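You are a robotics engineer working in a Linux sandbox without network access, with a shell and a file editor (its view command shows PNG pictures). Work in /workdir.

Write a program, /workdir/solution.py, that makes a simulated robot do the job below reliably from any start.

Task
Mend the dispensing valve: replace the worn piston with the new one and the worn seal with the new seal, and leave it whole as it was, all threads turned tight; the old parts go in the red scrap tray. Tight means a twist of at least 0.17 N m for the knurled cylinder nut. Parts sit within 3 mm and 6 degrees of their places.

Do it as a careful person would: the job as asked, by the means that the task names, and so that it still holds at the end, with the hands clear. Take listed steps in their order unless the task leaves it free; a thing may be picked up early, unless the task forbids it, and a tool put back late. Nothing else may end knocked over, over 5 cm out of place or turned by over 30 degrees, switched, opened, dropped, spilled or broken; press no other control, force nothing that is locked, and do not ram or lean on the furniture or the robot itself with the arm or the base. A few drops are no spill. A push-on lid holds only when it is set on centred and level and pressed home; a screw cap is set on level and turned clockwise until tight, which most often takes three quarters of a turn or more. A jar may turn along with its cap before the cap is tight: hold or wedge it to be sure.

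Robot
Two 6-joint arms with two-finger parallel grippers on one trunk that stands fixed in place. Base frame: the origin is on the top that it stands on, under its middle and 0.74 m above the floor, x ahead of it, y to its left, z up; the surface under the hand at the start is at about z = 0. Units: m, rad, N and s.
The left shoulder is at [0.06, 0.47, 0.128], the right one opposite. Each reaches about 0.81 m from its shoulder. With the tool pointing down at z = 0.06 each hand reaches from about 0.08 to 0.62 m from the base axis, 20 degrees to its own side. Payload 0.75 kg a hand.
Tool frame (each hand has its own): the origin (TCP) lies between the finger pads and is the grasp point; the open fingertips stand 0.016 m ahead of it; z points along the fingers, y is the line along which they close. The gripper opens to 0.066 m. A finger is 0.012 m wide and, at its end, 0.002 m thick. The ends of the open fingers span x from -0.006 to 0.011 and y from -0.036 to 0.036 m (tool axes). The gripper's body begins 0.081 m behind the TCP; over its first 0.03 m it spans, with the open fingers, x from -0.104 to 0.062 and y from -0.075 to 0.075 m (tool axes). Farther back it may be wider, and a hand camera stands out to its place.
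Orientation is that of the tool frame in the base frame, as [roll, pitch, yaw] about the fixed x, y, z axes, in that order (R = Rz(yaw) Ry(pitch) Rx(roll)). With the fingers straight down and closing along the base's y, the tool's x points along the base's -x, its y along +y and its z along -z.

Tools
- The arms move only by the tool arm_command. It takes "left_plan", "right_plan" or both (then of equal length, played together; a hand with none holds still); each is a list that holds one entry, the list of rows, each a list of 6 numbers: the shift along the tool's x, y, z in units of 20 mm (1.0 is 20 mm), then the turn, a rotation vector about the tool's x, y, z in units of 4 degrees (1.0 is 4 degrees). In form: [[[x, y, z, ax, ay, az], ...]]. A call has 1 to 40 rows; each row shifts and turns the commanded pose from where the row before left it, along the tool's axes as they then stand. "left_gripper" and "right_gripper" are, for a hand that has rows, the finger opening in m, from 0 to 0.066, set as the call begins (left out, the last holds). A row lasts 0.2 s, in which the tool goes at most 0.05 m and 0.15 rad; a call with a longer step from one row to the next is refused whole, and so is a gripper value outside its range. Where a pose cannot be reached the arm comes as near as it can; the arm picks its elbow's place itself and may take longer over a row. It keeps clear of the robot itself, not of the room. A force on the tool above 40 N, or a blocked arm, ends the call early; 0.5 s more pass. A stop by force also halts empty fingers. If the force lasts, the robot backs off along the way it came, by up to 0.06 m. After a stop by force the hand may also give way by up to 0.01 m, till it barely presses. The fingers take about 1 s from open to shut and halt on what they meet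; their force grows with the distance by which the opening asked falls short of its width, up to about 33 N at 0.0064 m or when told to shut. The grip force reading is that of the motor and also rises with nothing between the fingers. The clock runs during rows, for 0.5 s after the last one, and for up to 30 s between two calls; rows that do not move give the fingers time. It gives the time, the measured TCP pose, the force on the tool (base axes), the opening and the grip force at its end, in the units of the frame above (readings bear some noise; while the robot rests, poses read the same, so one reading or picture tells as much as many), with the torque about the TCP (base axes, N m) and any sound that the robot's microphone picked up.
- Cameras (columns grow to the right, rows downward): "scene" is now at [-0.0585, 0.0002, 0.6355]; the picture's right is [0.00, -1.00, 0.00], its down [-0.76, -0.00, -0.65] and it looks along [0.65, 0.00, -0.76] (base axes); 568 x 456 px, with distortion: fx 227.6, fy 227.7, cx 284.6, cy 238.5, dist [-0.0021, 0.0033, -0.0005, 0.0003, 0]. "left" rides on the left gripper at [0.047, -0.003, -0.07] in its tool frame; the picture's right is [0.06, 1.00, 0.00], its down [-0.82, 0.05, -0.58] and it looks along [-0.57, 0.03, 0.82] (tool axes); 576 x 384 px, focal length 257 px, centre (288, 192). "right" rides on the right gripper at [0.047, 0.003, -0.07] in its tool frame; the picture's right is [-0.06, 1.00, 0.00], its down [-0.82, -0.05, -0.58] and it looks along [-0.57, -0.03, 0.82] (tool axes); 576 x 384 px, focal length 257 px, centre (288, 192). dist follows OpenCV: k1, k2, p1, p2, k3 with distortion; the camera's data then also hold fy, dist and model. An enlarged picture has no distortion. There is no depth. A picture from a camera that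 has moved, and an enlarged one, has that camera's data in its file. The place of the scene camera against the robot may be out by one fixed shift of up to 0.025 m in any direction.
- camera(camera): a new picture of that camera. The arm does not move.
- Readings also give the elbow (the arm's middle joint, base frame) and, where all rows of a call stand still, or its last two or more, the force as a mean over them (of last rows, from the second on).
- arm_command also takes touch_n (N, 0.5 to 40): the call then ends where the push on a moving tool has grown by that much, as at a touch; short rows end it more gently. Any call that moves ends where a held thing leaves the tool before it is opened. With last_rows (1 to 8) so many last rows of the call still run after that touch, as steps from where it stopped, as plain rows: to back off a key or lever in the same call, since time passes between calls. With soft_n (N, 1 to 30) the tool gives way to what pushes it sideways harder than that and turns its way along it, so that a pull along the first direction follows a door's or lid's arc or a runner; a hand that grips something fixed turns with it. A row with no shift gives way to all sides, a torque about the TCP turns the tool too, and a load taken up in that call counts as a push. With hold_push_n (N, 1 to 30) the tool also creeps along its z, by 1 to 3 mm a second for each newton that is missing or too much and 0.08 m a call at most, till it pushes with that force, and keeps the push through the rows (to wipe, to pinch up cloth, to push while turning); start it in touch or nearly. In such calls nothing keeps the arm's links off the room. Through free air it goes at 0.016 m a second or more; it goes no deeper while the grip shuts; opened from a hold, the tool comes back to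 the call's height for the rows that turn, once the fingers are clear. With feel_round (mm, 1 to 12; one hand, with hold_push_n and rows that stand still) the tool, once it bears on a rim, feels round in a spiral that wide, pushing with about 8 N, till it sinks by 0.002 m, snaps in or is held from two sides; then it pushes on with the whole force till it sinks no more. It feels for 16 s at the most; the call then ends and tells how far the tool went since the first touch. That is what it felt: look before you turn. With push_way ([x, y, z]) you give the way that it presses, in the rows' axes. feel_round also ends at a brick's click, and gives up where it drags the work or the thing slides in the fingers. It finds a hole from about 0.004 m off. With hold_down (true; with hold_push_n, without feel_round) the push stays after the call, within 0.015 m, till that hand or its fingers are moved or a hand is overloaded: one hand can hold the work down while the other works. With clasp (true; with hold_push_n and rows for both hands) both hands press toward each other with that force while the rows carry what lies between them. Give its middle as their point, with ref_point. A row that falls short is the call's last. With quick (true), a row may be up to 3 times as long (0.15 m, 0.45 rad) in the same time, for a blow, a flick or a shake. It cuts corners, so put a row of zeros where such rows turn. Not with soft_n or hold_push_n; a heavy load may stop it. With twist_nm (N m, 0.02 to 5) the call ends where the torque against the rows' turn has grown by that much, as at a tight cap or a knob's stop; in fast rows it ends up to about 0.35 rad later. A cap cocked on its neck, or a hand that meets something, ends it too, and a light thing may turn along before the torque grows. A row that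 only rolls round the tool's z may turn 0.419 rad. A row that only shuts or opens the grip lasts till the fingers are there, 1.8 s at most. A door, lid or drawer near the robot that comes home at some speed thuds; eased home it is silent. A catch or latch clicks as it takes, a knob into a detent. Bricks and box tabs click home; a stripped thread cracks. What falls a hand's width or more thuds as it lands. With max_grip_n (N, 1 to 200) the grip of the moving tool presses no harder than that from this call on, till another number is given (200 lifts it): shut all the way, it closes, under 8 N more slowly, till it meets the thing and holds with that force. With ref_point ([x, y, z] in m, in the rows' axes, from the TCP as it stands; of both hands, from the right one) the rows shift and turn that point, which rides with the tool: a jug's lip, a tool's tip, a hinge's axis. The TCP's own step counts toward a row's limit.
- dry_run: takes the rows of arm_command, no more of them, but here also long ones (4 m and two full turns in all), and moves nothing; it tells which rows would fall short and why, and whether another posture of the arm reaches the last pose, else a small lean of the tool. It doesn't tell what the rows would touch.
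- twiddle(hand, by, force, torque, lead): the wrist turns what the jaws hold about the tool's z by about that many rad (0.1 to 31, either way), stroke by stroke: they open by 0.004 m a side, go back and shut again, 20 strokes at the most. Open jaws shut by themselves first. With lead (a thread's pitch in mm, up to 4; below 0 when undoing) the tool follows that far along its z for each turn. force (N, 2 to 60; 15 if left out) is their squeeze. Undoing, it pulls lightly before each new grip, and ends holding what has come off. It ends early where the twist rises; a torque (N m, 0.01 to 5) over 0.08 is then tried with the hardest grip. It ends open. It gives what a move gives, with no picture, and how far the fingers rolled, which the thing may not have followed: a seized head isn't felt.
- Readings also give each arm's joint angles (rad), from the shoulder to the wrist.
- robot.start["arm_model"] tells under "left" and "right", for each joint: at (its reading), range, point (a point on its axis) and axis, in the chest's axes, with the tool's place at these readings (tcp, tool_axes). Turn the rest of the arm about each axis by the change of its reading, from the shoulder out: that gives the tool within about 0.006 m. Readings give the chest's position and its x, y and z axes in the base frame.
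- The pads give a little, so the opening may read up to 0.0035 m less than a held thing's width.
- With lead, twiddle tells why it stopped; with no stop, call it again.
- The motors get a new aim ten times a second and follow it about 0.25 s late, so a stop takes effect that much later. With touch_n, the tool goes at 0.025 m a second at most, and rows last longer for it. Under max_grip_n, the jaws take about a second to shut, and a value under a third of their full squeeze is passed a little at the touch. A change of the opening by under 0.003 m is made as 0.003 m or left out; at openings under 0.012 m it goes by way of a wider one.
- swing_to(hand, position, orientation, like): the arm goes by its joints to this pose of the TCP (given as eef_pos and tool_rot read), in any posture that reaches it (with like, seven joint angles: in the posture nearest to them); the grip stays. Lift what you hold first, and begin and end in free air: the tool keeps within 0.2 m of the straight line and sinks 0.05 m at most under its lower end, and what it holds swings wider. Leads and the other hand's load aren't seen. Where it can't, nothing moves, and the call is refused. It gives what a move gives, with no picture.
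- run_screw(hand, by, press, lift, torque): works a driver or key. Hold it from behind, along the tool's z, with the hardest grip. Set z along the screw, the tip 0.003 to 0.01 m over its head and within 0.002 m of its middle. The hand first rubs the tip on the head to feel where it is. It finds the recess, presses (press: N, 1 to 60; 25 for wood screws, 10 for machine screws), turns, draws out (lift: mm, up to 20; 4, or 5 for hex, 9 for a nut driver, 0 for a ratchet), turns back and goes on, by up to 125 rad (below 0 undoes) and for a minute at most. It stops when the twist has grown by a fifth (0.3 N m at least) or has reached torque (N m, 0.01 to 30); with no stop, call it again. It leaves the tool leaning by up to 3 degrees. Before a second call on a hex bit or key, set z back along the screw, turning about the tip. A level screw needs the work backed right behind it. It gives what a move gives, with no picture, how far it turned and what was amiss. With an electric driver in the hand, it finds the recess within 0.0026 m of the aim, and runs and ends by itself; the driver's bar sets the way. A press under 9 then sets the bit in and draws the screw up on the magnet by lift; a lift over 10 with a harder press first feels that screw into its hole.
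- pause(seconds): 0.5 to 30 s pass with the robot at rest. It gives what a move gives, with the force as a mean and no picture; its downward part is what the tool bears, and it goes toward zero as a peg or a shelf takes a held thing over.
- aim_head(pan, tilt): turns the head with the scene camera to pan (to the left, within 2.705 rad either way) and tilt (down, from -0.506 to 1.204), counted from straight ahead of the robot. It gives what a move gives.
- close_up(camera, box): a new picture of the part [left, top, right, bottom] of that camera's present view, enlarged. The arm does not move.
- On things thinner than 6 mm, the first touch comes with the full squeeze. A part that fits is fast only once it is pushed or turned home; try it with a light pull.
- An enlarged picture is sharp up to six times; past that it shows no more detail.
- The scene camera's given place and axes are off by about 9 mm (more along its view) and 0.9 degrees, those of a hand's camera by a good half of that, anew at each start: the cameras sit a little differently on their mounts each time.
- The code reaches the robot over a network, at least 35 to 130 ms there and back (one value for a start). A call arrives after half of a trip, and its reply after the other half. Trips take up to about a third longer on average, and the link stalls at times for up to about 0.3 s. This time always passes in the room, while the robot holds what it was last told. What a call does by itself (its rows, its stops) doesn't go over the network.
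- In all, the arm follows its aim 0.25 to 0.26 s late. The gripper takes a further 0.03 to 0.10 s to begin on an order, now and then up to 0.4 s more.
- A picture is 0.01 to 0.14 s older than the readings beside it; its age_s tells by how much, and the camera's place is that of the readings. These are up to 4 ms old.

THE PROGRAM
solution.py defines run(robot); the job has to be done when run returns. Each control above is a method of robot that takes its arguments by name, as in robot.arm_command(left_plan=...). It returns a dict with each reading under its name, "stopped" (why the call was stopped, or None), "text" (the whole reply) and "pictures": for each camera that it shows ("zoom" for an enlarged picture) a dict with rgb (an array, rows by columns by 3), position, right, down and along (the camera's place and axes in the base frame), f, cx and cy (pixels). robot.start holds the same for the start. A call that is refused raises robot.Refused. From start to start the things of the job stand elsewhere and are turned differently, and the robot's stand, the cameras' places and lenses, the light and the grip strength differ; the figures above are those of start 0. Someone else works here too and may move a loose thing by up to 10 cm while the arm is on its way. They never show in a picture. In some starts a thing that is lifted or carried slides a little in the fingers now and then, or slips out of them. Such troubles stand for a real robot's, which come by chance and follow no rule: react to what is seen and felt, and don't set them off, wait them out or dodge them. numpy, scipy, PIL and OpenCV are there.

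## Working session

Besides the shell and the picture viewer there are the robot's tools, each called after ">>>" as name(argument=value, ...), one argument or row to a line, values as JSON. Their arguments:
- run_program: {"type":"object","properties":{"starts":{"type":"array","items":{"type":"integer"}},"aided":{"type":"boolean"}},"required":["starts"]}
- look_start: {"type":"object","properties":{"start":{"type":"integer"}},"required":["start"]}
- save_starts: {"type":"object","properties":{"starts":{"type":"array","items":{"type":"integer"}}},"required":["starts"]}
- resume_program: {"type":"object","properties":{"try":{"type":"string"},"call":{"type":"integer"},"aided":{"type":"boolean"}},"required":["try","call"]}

Start 0 reads:
clock: 0.0
left_eef_pos: [0.3196, 0.2713, 0.289]
left_tool_rot: [3.135, -0.009, 3.141]
left_ft_force: [-0.1, -1.1, 0.2]
left_ft_torque: [-0.02, -0.03, -0.02]
left_width: 0.0661
left_gripper_force: 0.0
left_joint angles: [0.654, -0.082, 0.0, 1.463, 0.0, 1.773, 0.653]
left_elbow: [0.0869, 0.4489, 0.432]
right_eef_pos: [0.3005, -0.4699, 0.3262]
right_tool_rot: [-3.14, -0.007, -3.138]
right_ft_force: [-0.3, 0.5, 0.9]
right_ft_torque: [0.01, 0.02, -0.05]
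right_width: 0.0661
right_gripper_force: 0.1
right_joint angles: [0.002, -0.335, 0.0, 1.585, -0.002, 1.901, -0.003]
right_elbow: [0.017, -0.47, 0.4309]
chest position: [0.0001, -0.0001, 0.1283]
chest axes: [[1.0, 0.0, 0.0], [0.0, 1.0, 0.0], [0.0, 0.0, 1.0]]
head pan, tilt: [0.002, 0.869]
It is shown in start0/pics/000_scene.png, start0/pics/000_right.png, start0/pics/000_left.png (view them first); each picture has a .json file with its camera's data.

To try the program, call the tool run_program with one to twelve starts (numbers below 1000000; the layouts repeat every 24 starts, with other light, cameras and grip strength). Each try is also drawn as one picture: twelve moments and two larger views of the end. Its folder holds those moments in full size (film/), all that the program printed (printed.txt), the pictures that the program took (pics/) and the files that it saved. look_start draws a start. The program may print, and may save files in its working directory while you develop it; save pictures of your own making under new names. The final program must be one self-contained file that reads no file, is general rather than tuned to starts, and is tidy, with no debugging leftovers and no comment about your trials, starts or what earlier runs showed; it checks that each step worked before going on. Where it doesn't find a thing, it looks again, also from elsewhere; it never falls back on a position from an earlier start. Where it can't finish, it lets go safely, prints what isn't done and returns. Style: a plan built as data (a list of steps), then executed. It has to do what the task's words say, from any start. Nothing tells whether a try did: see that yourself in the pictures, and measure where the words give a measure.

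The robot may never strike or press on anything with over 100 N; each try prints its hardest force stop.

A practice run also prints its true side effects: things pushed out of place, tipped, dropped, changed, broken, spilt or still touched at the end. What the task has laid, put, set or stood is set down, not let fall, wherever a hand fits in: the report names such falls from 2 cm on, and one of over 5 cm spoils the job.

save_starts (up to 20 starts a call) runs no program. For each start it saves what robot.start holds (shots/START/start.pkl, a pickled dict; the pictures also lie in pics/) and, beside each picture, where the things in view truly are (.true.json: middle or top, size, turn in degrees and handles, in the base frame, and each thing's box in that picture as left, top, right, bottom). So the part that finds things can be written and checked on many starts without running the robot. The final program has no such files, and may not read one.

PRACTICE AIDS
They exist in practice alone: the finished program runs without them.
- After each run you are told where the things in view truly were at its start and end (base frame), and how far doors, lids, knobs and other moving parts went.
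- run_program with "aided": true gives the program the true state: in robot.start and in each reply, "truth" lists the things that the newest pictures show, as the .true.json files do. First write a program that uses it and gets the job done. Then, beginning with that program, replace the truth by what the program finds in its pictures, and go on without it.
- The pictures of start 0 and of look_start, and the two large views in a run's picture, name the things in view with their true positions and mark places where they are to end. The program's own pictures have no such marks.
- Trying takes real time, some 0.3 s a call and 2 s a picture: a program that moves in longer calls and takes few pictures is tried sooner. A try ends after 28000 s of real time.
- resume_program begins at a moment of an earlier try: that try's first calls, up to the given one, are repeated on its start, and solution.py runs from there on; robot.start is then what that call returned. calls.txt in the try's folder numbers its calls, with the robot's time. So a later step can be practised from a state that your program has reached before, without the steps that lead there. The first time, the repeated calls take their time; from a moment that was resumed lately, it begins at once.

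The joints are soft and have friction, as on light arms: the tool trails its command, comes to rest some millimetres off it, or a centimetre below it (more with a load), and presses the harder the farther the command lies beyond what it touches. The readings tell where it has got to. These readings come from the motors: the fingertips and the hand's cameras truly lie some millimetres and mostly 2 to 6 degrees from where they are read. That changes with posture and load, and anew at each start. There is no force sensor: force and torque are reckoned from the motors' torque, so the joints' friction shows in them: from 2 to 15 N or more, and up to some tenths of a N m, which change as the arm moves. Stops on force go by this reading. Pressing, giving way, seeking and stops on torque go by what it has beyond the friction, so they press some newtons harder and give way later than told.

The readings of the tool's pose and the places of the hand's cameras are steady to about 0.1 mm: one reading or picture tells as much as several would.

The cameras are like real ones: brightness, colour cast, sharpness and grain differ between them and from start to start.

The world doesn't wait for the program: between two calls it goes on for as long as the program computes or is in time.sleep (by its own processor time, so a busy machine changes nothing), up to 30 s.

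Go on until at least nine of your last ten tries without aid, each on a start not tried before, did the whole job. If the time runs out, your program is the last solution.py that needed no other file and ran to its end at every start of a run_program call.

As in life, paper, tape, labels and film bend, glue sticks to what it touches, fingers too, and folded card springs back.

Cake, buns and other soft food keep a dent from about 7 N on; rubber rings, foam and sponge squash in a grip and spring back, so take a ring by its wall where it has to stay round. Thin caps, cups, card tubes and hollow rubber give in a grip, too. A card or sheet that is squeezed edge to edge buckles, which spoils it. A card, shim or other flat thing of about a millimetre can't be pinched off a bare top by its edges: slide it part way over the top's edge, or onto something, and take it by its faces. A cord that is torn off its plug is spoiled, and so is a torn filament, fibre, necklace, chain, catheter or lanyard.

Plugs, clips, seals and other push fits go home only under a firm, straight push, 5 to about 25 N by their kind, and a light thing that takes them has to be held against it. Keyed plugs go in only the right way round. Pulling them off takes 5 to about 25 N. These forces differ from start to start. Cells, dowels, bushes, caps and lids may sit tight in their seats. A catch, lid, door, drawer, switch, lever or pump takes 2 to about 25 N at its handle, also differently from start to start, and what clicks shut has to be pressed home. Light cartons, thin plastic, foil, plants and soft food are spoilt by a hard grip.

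```bash
cd /workdir; ls -laR . | head -50; cat start0/pics/*.json; nproc; python3 -c "import cv2, scipy, numpy; print(cv2.__version__, scipy.__version__, numpy.__version__)"
```

```text
.:
total 16
drwxr-xr-x  4 agent agent 4096 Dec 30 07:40 .
drwxr-xr-x 22 root  root  4096 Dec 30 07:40 ..
drwxr-xr-x  2 agent agent 4096 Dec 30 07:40 pics
drwxr-xr-x  3 agent agent 4096 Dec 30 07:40 start0

./pics:
total 8
drwxr-xr-x 2 agent agent 4096 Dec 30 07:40 .
drwxr-xr-x 4 agent agent 4096 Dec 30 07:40 ..

./start0:
total 12
drwxr-xr-x 3 agent agent 4096 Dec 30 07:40 .
drwxr-xr-x 4 agent agent 4096 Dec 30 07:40 ..
drwxr-xr-x 2 agent agent 4096 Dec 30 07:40 pics

./start0/pics:
total 1000
drwxr-xr-x 2 agent agent   4096 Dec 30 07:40 .
drwxr-xr-x 3 agent agent   4096 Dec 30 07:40 ..
-rw-r--r-- 1 agent agent    197 Jan  1  1970 000_left.json
-rw-r--r-- 1 agent agent 300174 Jan  1  1970 000_left.png
-rw-r--r-- 1 agent agent    201 Jan  1  1970 000_right.json
-rw-r--r-- 1 agent agent 307003 Jan  1  1970 000_right.png
-rw-r--r-- 1 agent agent    275 Jan  1  1970 000_scene.json
-rw-r--r-- 1 agent agent 390929 Jan  1  1970 000_scene.png
{"position": [0.273, 0.2676, 0.3594], "right": [-0.0598, 0.9982, 0.0088], "down": [0.8208, 0.0442, 0.5695], "along": [0.5681, 0.0412, -0.8219], "f": 257.0, "cx": 288.0, "cy": 192.0, "age_s": 0.035}{"position": [0.2533, -0.4665, 0.3969], "right": [0.0557, 0.9984, -0.0005], "down": [0.8203, -0.0455, 0.5701], "along": [0.5692, -0.0322, -0.8216], "f": 257.0, "cx": 288.0, "cy": 192.0, "age_s": 0.041}{"position": [-0.0585, 0.0002, 0.6355], "right": [0.0019, -1.0, 0.0], "down": [-0.7641, -0.0015, -0.6451], "along": [0.6451, 0.0012, -0.7641], "f": 227.6, "cx": 284.6, "cy": 238.5, "fy": 227.7, "dist": [-0.0021, 0.0033, -0.0005, 0.0003, 0], "model": "radial", "age_s":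 0.055}2
4.12.0 1.16.1 2.3.5
```

View /workdir/start0/pics/000_scene.png

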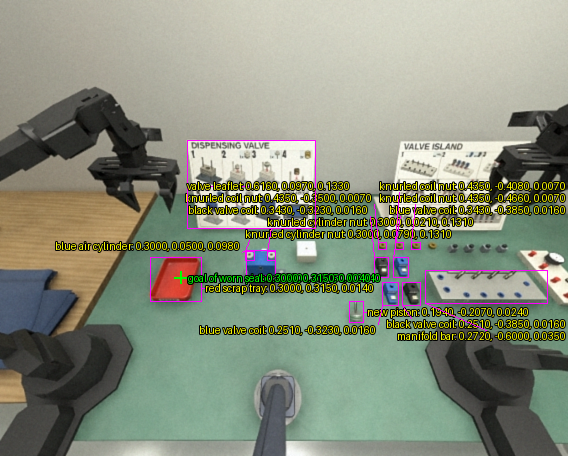

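View /workdir/start0/pics/000_right.png

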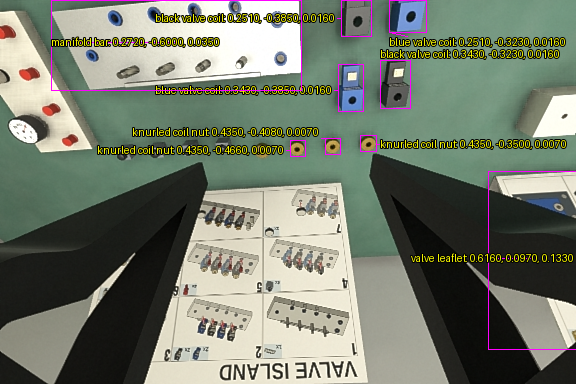

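View /workdir/start0/pics/000_left.png

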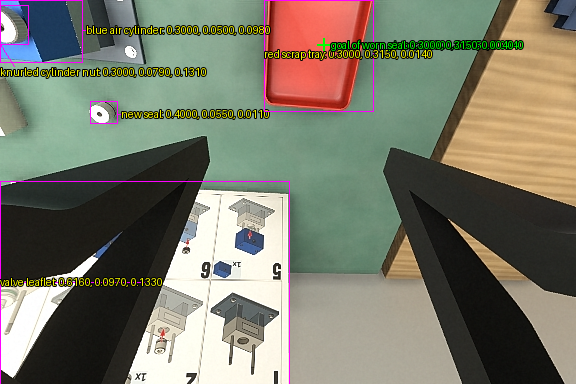

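>>> save_starts(
  starts=[0,1,2,3,4,5,6,7,8,9,10,11,12,13,14,15,16,17,18,19],
)

```text
shots/0: start.pkl, pics/000_scene.true.json, pics/000_right.true.json, pics/000_left.true.json
shots/1: start.pkl, pics/000_scene.true.json, pics/000_right.true.json, pics/000_left.true.json
shots/2: start.pkl, pics/000_scene.true.json, pics/000_right.true.json, pics/000_left.true.json
shots/3: start.pkl, pics/000_scene.true.json, pics/000_right.true.json, pics/000_left.true.json
shots/4: start.pkl, pics/000_scene.true.json, pics/000_right.true.json, pics/000_left.true.json
shots/5: start.pkl, pics/000_scene.true.json, pics/000_right.true.json, pics/000_left.true.json
shots/6: start.pkl, pics/000_scene.true.json, pics/000_right.true.json, pics/000_left.true.json
shots/7: start.pkl, pics/000_scene.true.json, pics/000_right.true.json, pics/000_left.true.json
shots/8: start.pkl, pics/000_scene.true.json, pics/000_right.true.json, pics/000_left.true.json
shots/9: start.pkl, pics/000_scene.true.json, pics/000_right.true.json, pics/000_left.true.json
shots/10: start.pkl, pics/000_scene.true.json, pics/000_right.true.json, pics/000_left.true.json
shots/11: start.pkl, pics/000_scene.true.json, pics/000_right.true.json, pics/000_left.true.json
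shots/12: start.pkl, pics/000_scene.true.json, pics/000_right.true.json, pics/000_left.true.json
shots/13: start.pkl, pics/000_scene.true.json, pics/000_right.true.json, pics/000_left.true.json
shots/14: start.pkl, pics/000_scene.true.json, pics/000_right.true.json, pics/000_left.true.json
shots/15: start.pkl, pics/000_scene.true.json, pics/000_right.true.json, pics/000_left.true.json
shots/16: start.pkl, pics/000_scene.true.json, pics/000_right.true.json, pics/000_left.true.json
shots/17: start.pkl, pics/000_scene.true.json, pics/000_right.true.json, pics/000_left.true.json
shots/18: start.pkl, pics/000_scene.true.json, pics/000_right.true.json, pics/000_left.true.json
shots/19: start.pkl, pics/000_scene.true.json, pics/000_right.true.json, pics/000_left.true.json
```

>>> save_starts(
  starts=[20,21,22,23],
)

```text
shots/20: start.pkl, pics/000_scene.true.json, pics/000_right.true.json, pics/000_left.true.json
shots/21: start.pkl, pics/000_scene.true.json, pics/000_right.true.json, pics/000_left.true.json
shots/22: start.pkl, pics/000_scene.true.json, pics/000_right.true.json, pics/000_left.true.json
shots/23: start.pkl, pics/000_scene.true.json, pics/000_right.true.json, pics/000_left.true.json
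```

>>> look_start(
  start=1,
)

```text
clock: 0.0
left_eef_pos: [0.2861, 0.2097, 0.289]
left_tool_rot: [3.133, -0.007, -3.142]
left_ft_force: [0.5, -0.1, -0.7]
left_ft_torque: [0.03, -0.01, 0.01]
left_width: 0.0659
left_gripper_force: 0.1
left_joint angles: [0.855, -0.021, 0.0, 1.393, 0.0, 1.782, 0.853]
left_elbow: [0.095, 0.4299, 0.4289]
right_eef_pos: [0.3007, -0.4697, 0.3264]
right_tool_rot: [3.14, -0.007, -3.14]
right_ft_force: [-0.8, -0.4, -0.8]
right_ft_torque: [0.01, 0.05, -0.03]
right_width: 0.0659
right_gripper_force: 0.1
right_joint angles: [0.0, -0.335, 0.0, 1.583, 0.002, 1.901, -0.002]
right_elbow: [0.018, -0.47, 0.4311]
chest position: [-0.0, 0.0001, 0.1281]
chest axes: [[1.0, 0.0, 0.0], [0.0, 1.0, 0.0], [0.0, 0.0, 1.0]]
head pan, tilt: [0.26, 1.031]
pictures: runs/003_start1/pics/000_scene.png, runs/003_start1/pics/000_right.png, runs/003_start1/pics/000_left.png
```

```bash
cd /workdir; ls shots/0 shots/0/pics; cat shots/0/pics/*.true.json; python3 -c "
import pickle
d=pickle.load(open('shots/0/start.pkl','rb'))
for k,v in d.items():
    if k!='pictures': print(k, ':', v)
for k,v in d['pictures'].items(): print(k, {a:(b if a!='rgb' else b.shape) for a,b in v.items()})
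"
```

```text
shots/0:
pics
start.pkl

shots/0/pics:
000_left.json
000_left.png
000_left.true.json
000_right.json
000_right.png
000_right.true.json
000_scene.json
000_scene.png
000_scene.true.json
{"time_s": 0.0, "things": [{"name": "new seal", "centre": [0.4, 0.055, 0.011], "size": [0.021, 0.021, 0.022], "yaw": -91.0, "tilt": 0, "foot_top_z": [0.0, 0.022], "box": [90, 101, 117, 123]}, {"name": "new piston", "centre": [0.194, -0.207, 0.024], "size": [0.033, 0.033, 0.058], "yaw": -102.0, "tilt": 135, "foot_top_z": [-0.011, 0.06]}, {"name": "blue air cylinder", "centre": [0.3, 0.05, 0.098], "size": [0.076, 0.048, 0.052], "yaw": -90.0, "tilt": 0, "foot_top_z": [0.072, 0.124], "box": [0, 0, 82, 62]}, {"name": "knurled cylinder nut", "centre": [0.3, 0.079, 0.131], "size": [0.021, 0.021, 0.014], "yaw": -90.0, "tilt": 0, "foot_top_z": [0.124, 0.138], "box": [0, 5, 28, 44]}, {"name": "knurled cylinder nut", "centre": [0.3, 0.021, 0.131], "size": [0.021, 0.021, 0.014], "yaw": -90.0, "tilt": 0, "foot_top_z": [0.124, 0.138]}, {"name": "scrap", "top": [0.3, 0.315, 0.004], "size": [0.104, 0.134], "yaw": -90.0}, {"name": "red scrap tray", "centre": [0.3, 0.315, 0.014], "size": [0.11, 0.14, 0.028], "yaw": -90.0, "tilt": 0, "foot_top_z": [0.0, 0.028], "box": [264, 0, 373, 111]}, {"name": "black valve coil", "centre": [0.251, -0.385, 0.016], "size": [0.028, 0.055, 0.032], "yaw": -90.0, "tilt": 0, "foot_top_z": [0.0, 0.032]}, {"name": "blue valve coil", "centre": [0.343, -0.385, 0.016], "size": [0.028, 0.055, 0.032], "yaw": -90.0, "tilt": 0, "foot_top_z": [0.0, 0.032]}, {"name": "manifold bar", "centre": [0.272, -0.6, 0.035], "size": [0.292, 0.088, 0.069], "yaw": -90.0, "tilt": 0, "foot_top_z": [0.0, 0.069]}, {"name": "knurled coil nut", "centre": [0.435, -0.466, 0.007], "size": [0.023,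 0.023, 0.014], "yaw": -90.0, "tilt": 0, "foot_top_z": [0.0, 0.014]}, {"name": "blue valve coil", "centre": [0.251, -0.323, 0.016], "size": [0.028, 0.055, 0.032], "yaw": -90.0, "tilt": 0, "foot_top_z": [0.0, 0.032]}, {"name": "black valve coil", "centre": [0.343, -0.323, 0.016], "size": [0.028, 0.055, 0.032], "yaw": -90.0, "tilt": 0, "foot_top_z": [0.0, 0.032]}, {"name": "knurled coil nut", "centre": [0.435, -0.408, 0.007], "size": [0.023, 0.023, 0.014], "yaw": -90.0, "tilt": 0, "foot_top_z": [0.0, 0.014]}, {"name": "knurled coil nut", "centre": [0.435, -0.35, 0.007], "size": [0.023, 0.023, 0.014], "yaw": -90.0, "tilt": 0, "foot_top_z": [0.0, 0.014]}, {"name": "valve leaflet", "centre": [0.616, 0.097, 0.133], "size": [0.42, 0.193, 0.265], "yaw": -90.0, "tilt": 0, "foot_top_z": [0.0, 0.265], "box": [0, 181, 289, 384]}]}{"time_s": 0.0, "things": [{"name": "new seal", "centre": [0.4, 0.055, 0.011], "size": [0.021, 0.021, 0.022], "yaw": -91.0, "tilt": 0, "foot_top_z": [0.0, 0.022]}, {"name": "new piston", "centre": [0.194, -0.207, 0.024], "size": [0.033, 0.033, 0.058], "yaw": -102.0, "tilt": 135, "foot_top_z": [-0.011, 0.06]}, {"name": "blue air cylinder", "centre": [0.3, 0.05, 0.098], "size": [0.076, 0.048, 0.052], "yaw": -90.0, "tilt": 0, "foot_top_z": [0.072, 0.124]}, {"name": "knurled cylinder nut", "centre": [0.3, 0.079, 0.131], "size": [0.021, 0.021, 0.014], "yaw": -90.0, "tilt": 0, "foot_top_z": [0.124, 0.138]}, {"name": "knurled cylinder nut", "centre": [0.3, 0.021, 0.131], "size": [0.021, 0.021, 0.014], "yaw": -90.0, "tilt": 0, "foot_top_z": [0.124, 0.138]}, {"name": "scrap", "top": [0.3, 0.315, 0.004], "size": [0.104, 0.134], "yaw": -90.0}, {"name": "red scrap tray", "centre": [0.3, 0.315, 0.014], "size": [0.11, 0.14, 0.028], "yaw": -90.0, "tilt": 0, "foot_top_z":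 [0.0, 0.028]}, {"name": "black valve coil", "centre": [0.251, -0.385, 0.016], "size": [0.028, 0.055, 0.032], "yaw": -90.0, "tilt": 0, "foot_top_z": [0.0, 0.032], "box": [341, 0, 371, 36]}, {"name": "blue valve coil", "centre": [0.343, -0.385, 0.016], "size": [0.028, 0.055, 0.032], "yaw": -90.0, "tilt": 0, "foot_top_z": [0.0, 0.032], "box": [338, 64, 363, 111]}, {"name": "manifold bar", "centre": [0.272, -0.6, 0.035], "size": [0.292, 0.088, 0.069], "yaw": -90.0, "tilt": 0, "foot_top_z": [0.0, 0.069], "box": [51, 0, 301, 90]}, {"name": "knurled coil nut", "centre": [0.435, -0.466, 0.007], "size": [0.023, 0.023, 0.014], "yaw": -90.0, "tilt": 0, "foot_top_z": [0.0, 0.014], "box": [290, 140, 305, 156]}, {"name": "blue valve coil", "centre": [0.251, -0.323, 0.016], "size": [0.028, 0.055, 0.032], "yaw": -90.0, "tilt": 0, "foot_top_z": [0.0, 0.032], "box": [389, 0, 426, 32]}, {"name": "black valve coil", "centre": [0.343, -0.323, 0.016], "size": [0.028, 0.055, 0.032], "yaw": -90.0, "tilt": 0, "foot_top_z": [0.0, 0.032], "box": [380, 60, 410, 108]}, {"name": "knurled coil nut", "centre": [0.435, -0.408, 0.007], "size": [0.023, 0.023, 0.014], "yaw": -90.0, "tilt": 0, "foot_top_z": [0.0, 0.014], "box": [325, 138, 340, 154]}, {"name": "knurled coil nut", "centre": [0.435, -0.35, 0.007], "size": [0.023, 0.023, 0.014], "yaw": -90.0, "tilt": 0, "foot_top_z": [0.0, 0.014], "box": [360, 135, 376, 151]}, {"name": "valve leaflet", "centre": [0.616, 0.097, 0.133], "size": [0.42, 0.193, 0.265], "yaw": -90.0, "tilt": 0, "foot_top_z": [0.0, 0.265], "box": [488, 171, 576, 349]}]}{"time_s": 0.0, "things": [{"name": "new seal", "centre": [0.4, 0.055, 0.011], "size": [0.021, 0.021, 0.022], "yaw": -91.0, "tilt": 0, "foot_top_z": [0.0, 0.022]}, {"name": "new piston", "centre": [0.194, -0.207, 0.024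], "size": [0.033, 0.033, 0.058], "yaw": -102.0, "tilt": 135, "foot_top_z": [-0.011, 0.06], "box": [349, 301, 363, 322]}, {"name": "blue air cylinder", "centre": [0.3, 0.05, 0.098], "size": [0.076, 0.048, 0.052], "yaw": -90.0, "tilt": 0, "foot_top_z": [0.072, 0.124], "box": [246, 250, 275, 275]}, {"name": "knurled cylinder nut", "centre": [0.3, 0.079, 0.131], "size": [0.021, 0.021, 0.014], "yaw": -90.0, "tilt": 0, "foot_top_z": [0.124, 0.138], "box": [245, 251, 254, 260]}, {"name": "knurled cylinder nut", "centre": [0.3, 0.021, 0.131], "size": [0.021, 0.021, 0.014], "yaw": -90.0, "tilt": 0, "foot_top_z": [0.124, 0.138], "box": [267, 251, 275, 260]}, {"name": "scrap", "top": [0.3, 0.315, 0.004], "size": [0.104, 0.134], "yaw": -90.0}, {"name": "red scrap tray", "centre": [0.3, 0.315, 0.014], "size": [0.11, 0.14, 0.028], "yaw": -90.0, "tilt": 0, "foot_top_z": [0.0, 0.028], "box": [150, 257, 201, 301]}, {"name": "black valve coil", "centre": [0.251, -0.385, 0.016], "size": [0.028, 0.055, 0.032], "yaw": -90.0, "tilt": 0, "foot_top_z": [0.0, 0.032], "box": [402, 282, 420, 305]}, {"name": "blue valve coil", "centre": [0.343, -0.385, 0.016], "size": [0.028, 0.055, 0.032], "yaw": -90.0, "tilt": 0, "foot_top_z": [0.0, 0.032], "box": [393, 257, 408, 277]}, {"name": "manifold bar", "centre": [0.272, -0.6, 0.035], "size": [0.292, 0.088, 0.069], "yaw": -90.0, "tilt": 0, "foot_top_z": [0.0, 0.069], "box": [425, 270, 547, 303]}, {"name": "knurled coil nut", "centre": [0.435, -0.466, 0.007], "size": [0.023, 0.023, 0.014], "yaw": -90.0, "tilt": 0, "foot_top_z": [0.0, 0.014], "box": [411, 242, 420, 249]}, {"name": "blue valve coil", "centre": [0.251, -0.323, 0.016], "size": [0.028, 0.055, 0.032], "yaw": -90.0, "tilt": 0, "foot_top_z": [0.0, 0.032], "box": [382, 282, 398, 305]}, {"name": "black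 valve coil", "centre": [0.343, -0.323, 0.016], "size": [0.028, 0.055, 0.032], "yaw": -90.0, "tilt": 0, "foot_top_z": [0.0, 0.032], "box": [374, 257, 388, 277]}, {"name": "knurled coil nut", "centre": [0.435, -0.408, 0.007], "size": [0.023, 0.023, 0.014], "yaw": -90.0, "tilt": 0, "foot_top_z": [0.0, 0.014], "box": [395, 242, 403, 249]}, {"name": "knurled coil nut", "centre": [0.435, -0.35, 0.007], "size": [0.023, 0.023, 0.014], "yaw": -90.0, "tilt": 0, "foot_top_z": [0.0, 0.014], "box": [378, 242, 386, 249]}, {"name": "valve leaflet", "centre": [0.616, 0.097, 0.133], "size": [0.42, 0.193, 0.265], "yaw": -90.0, "tilt": 0, "foot_top_z": [0.0, 0.265], "box": [187, 140, 315, 228]}]}stopped : None
text : clock: 0.0
left_eef_pos: [0.3196, 0.2713, 0.289]
left_tool_rot: [3.135, -0.009, 3.141]
left_ft_force: [-0.1, -1.1, 0.2]
left_ft_torque: [-0.02, -0.03, -0.02]
left_width: 0.0661
left_gripper_force: 0.0
left_joint angles: [0.654, -0.082, 0.0, 1.463, 0.0, 1.773, 0.653]
left_elbow: [0.0869, 0.4489, 0.432]
right_eef_pos: [0.3005, -0.4699, 0.3262]
right_tool_rot: [-3.14, -0.007, -3.138]
right_ft_force: [-0.3, 0.5, 0.9]
right_ft_torque: [0.01, 0.02, -0.05]
right_width: 0.0661
right_gripper_force: 0.1
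right_joint angles: [0.002, -0.335, 0.0, 1.585, -0.002, 1.901, -0.003]
right_elbow: [0.017, -0.47, 0.4309]
chest position: [0.0001, -0.0001, 0.1283]
chest axes: [[1.0, 0.0, 0.0], [0.0, 1.0, 0.0], [0.0, 0.0, 1.0]]
head pan, tilt: [0.002, 0.869]
clock : 0.0
left_eef_pos : [0.3196, 0.2713, 0.289]
left_tool_rot : [3.135, -0.009, 3.141]
left_ft_force : [-0.1, -1.1, 0.2]
left_ft_torque : [-0.02, -0.03, -0.02]
left_width : 0.0661
left_gripper_force : 0.0
left_joint angles : [0.654, -0.082, 0.0, 1.463, 0.0, 1.773, 0.653]
left_elbow : [0.0869, 0.4489, 0.432]
right_eef_pos : [0.3005, -0.4699, 0.3262]
right_tool_rot : [-3.14, -0.007, -3.138]
right_ft_force : [-0.3, 0.5, 0.9]
right_ft_torque : [0.01, 0.02, -0.05]
right_width : 0.0661
right_gripper_force : 0.1
right_joint angles : [0.002, -0.335, 0.0, 1.585, -0.002, 1.901, -0.003]
right_elbow : [0.017, -0.47, 0.4309]
chest position : [0.0001, -0.0001, 0.1283]
chest axes : [[1.0, 0.0, 0.0], [0.0, 1.0, 0.0], [0.0, 0.0, 1.0]]
head pan, tilt : [0.002, 0.869]
arm_model : {'left': {'at': [0.65397, -0.08273, 0.00017, 1.46276, -0.00052, 1.77291, 0.65258], 'range': [[-3.05433, 3.05433], [-1.81514, 1.22173], [0.0, 0.0], [0.03491, 3.10669], [-3.05433, 3.05433], [-1.8326, 2.19911], [-3.05433, 3.05433]], 'point': [[0.06, 0.47, -0.048], [0.06, 0.47, 0.0], [0.06, 0.47, 0.0], [0.0874, 0.449, 0.3039], [0.2433, 0.3295, 0.3418], [0.3212, 0.2697, 0.3608], [0.3203, 0.2705, 0.256]], 'axis': [[0.0, 0.0, -1.0], [0.6084, 0.7936, 0.0], [0.0, 0.0, 0.0], [0.6084, 0.7936, 0.0], [-0.7793, 0.5974, -0.1895], [0.6083, 0.7937, 0.0005], [0.0087, -0.0073, 0.9999]], 'slides': [False, False, False, False, False, False, False], 'tcp': [0.3195, 0.2712, 0.161], 'tool_axes': [[-1.0, 0.0006, 0.008], [0.0006, 1.0, 0.0073], [-0.0079, 0.0073, -0.9999]]}, 'right': {'at': [0.00122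, -0.33545, 0.0, 1.58424, -0.00157, 1.90031, -0.00367], 'range': [[-3.05433, 3.05433], [-1.81514, 1.22173], [0.0, 0.0], [0.03491, 3.10669], [-3.05433, 3.05433], [-1.8326, 2.19911], [-3.05433, 3.05433]], 'point': [[0.06, -0.47, -0.048], [0.06, -0.47, 0.0], [0.06, -0.47, 0.0], [0.0175, -0.4701, 0.3029], [0.2072, -0.4698, 0.3662], [0.3021, -0.4697, 0.3978], [0.3013, -0.4699, 0.2931]], 'axis': [[0.0, 0.0, 1.0], [-0.0012, 1.0, 0.0], [0.0, 0.0, 0.0], [-0.0012, 1.0, 0.0], [0.9486, 0.0011, 0.3164], [-0.0007, 1.0, -0.0014], [-0.0076, -0.0014, -1.0]], 'slides': [False, False, False, False, False, False, False], 'tcp': [0.3006, -0.47, 0.1981], 'tool_axes': [[-1.0, -0.0036, 0.0068], [-0.0036, 1.0, -0.0014], [-0.0068, -0.0014, -1.0]]}}
scene {'position': array([-5.850e-02,  2.000e-04,  6.355e-01]), 'right': array([ 0.0019, -1.    ,  0.    ]), 'down': array([-0.7641, -0.0015, -0.6451]), 'along': array([ 0.6451,  0.0012, -0.7641]), 'f': 227.6, 'cx': 284.6, 'cy': 238.5, 'fy': 227.7, 'dist': array([-0.0021,  0.0033, -0.0005,  0.0003,  0.    ]), 'model': 'radial', 'age_s': 0.055, 'rgb': (456, 568, 3)}
right {'position': array([ 0.2533, -0.4665,  0.3969]), 'right': array([ 5.570e-02,  9.984e-01, -5.000e-04]), 'down': array([ 0.8203, -0.0455,  0.5701]), 'along': array([ 0.5692, -0.0322, -0.8216]), 'f': 257.0, 'cx': 288.0, 'cy': 192.0, 'age_s': 0.041, 'rgb': (384, 576, 3)}
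left {'position': array([0.273 , 0.2676, 0.3594]), 'right': array([-0.0598,  0.9982,  0.0088]), 'down': array([0.8208, 0.0442, 0.5695]), 'along': array([ 0.5681,  0.0412, -0.8219]), 'f': 257.0, 'cx': 288.0, 'cy': 192.0, 'age_s': 0.035, 'rgb': (384, 576, 3)}
```

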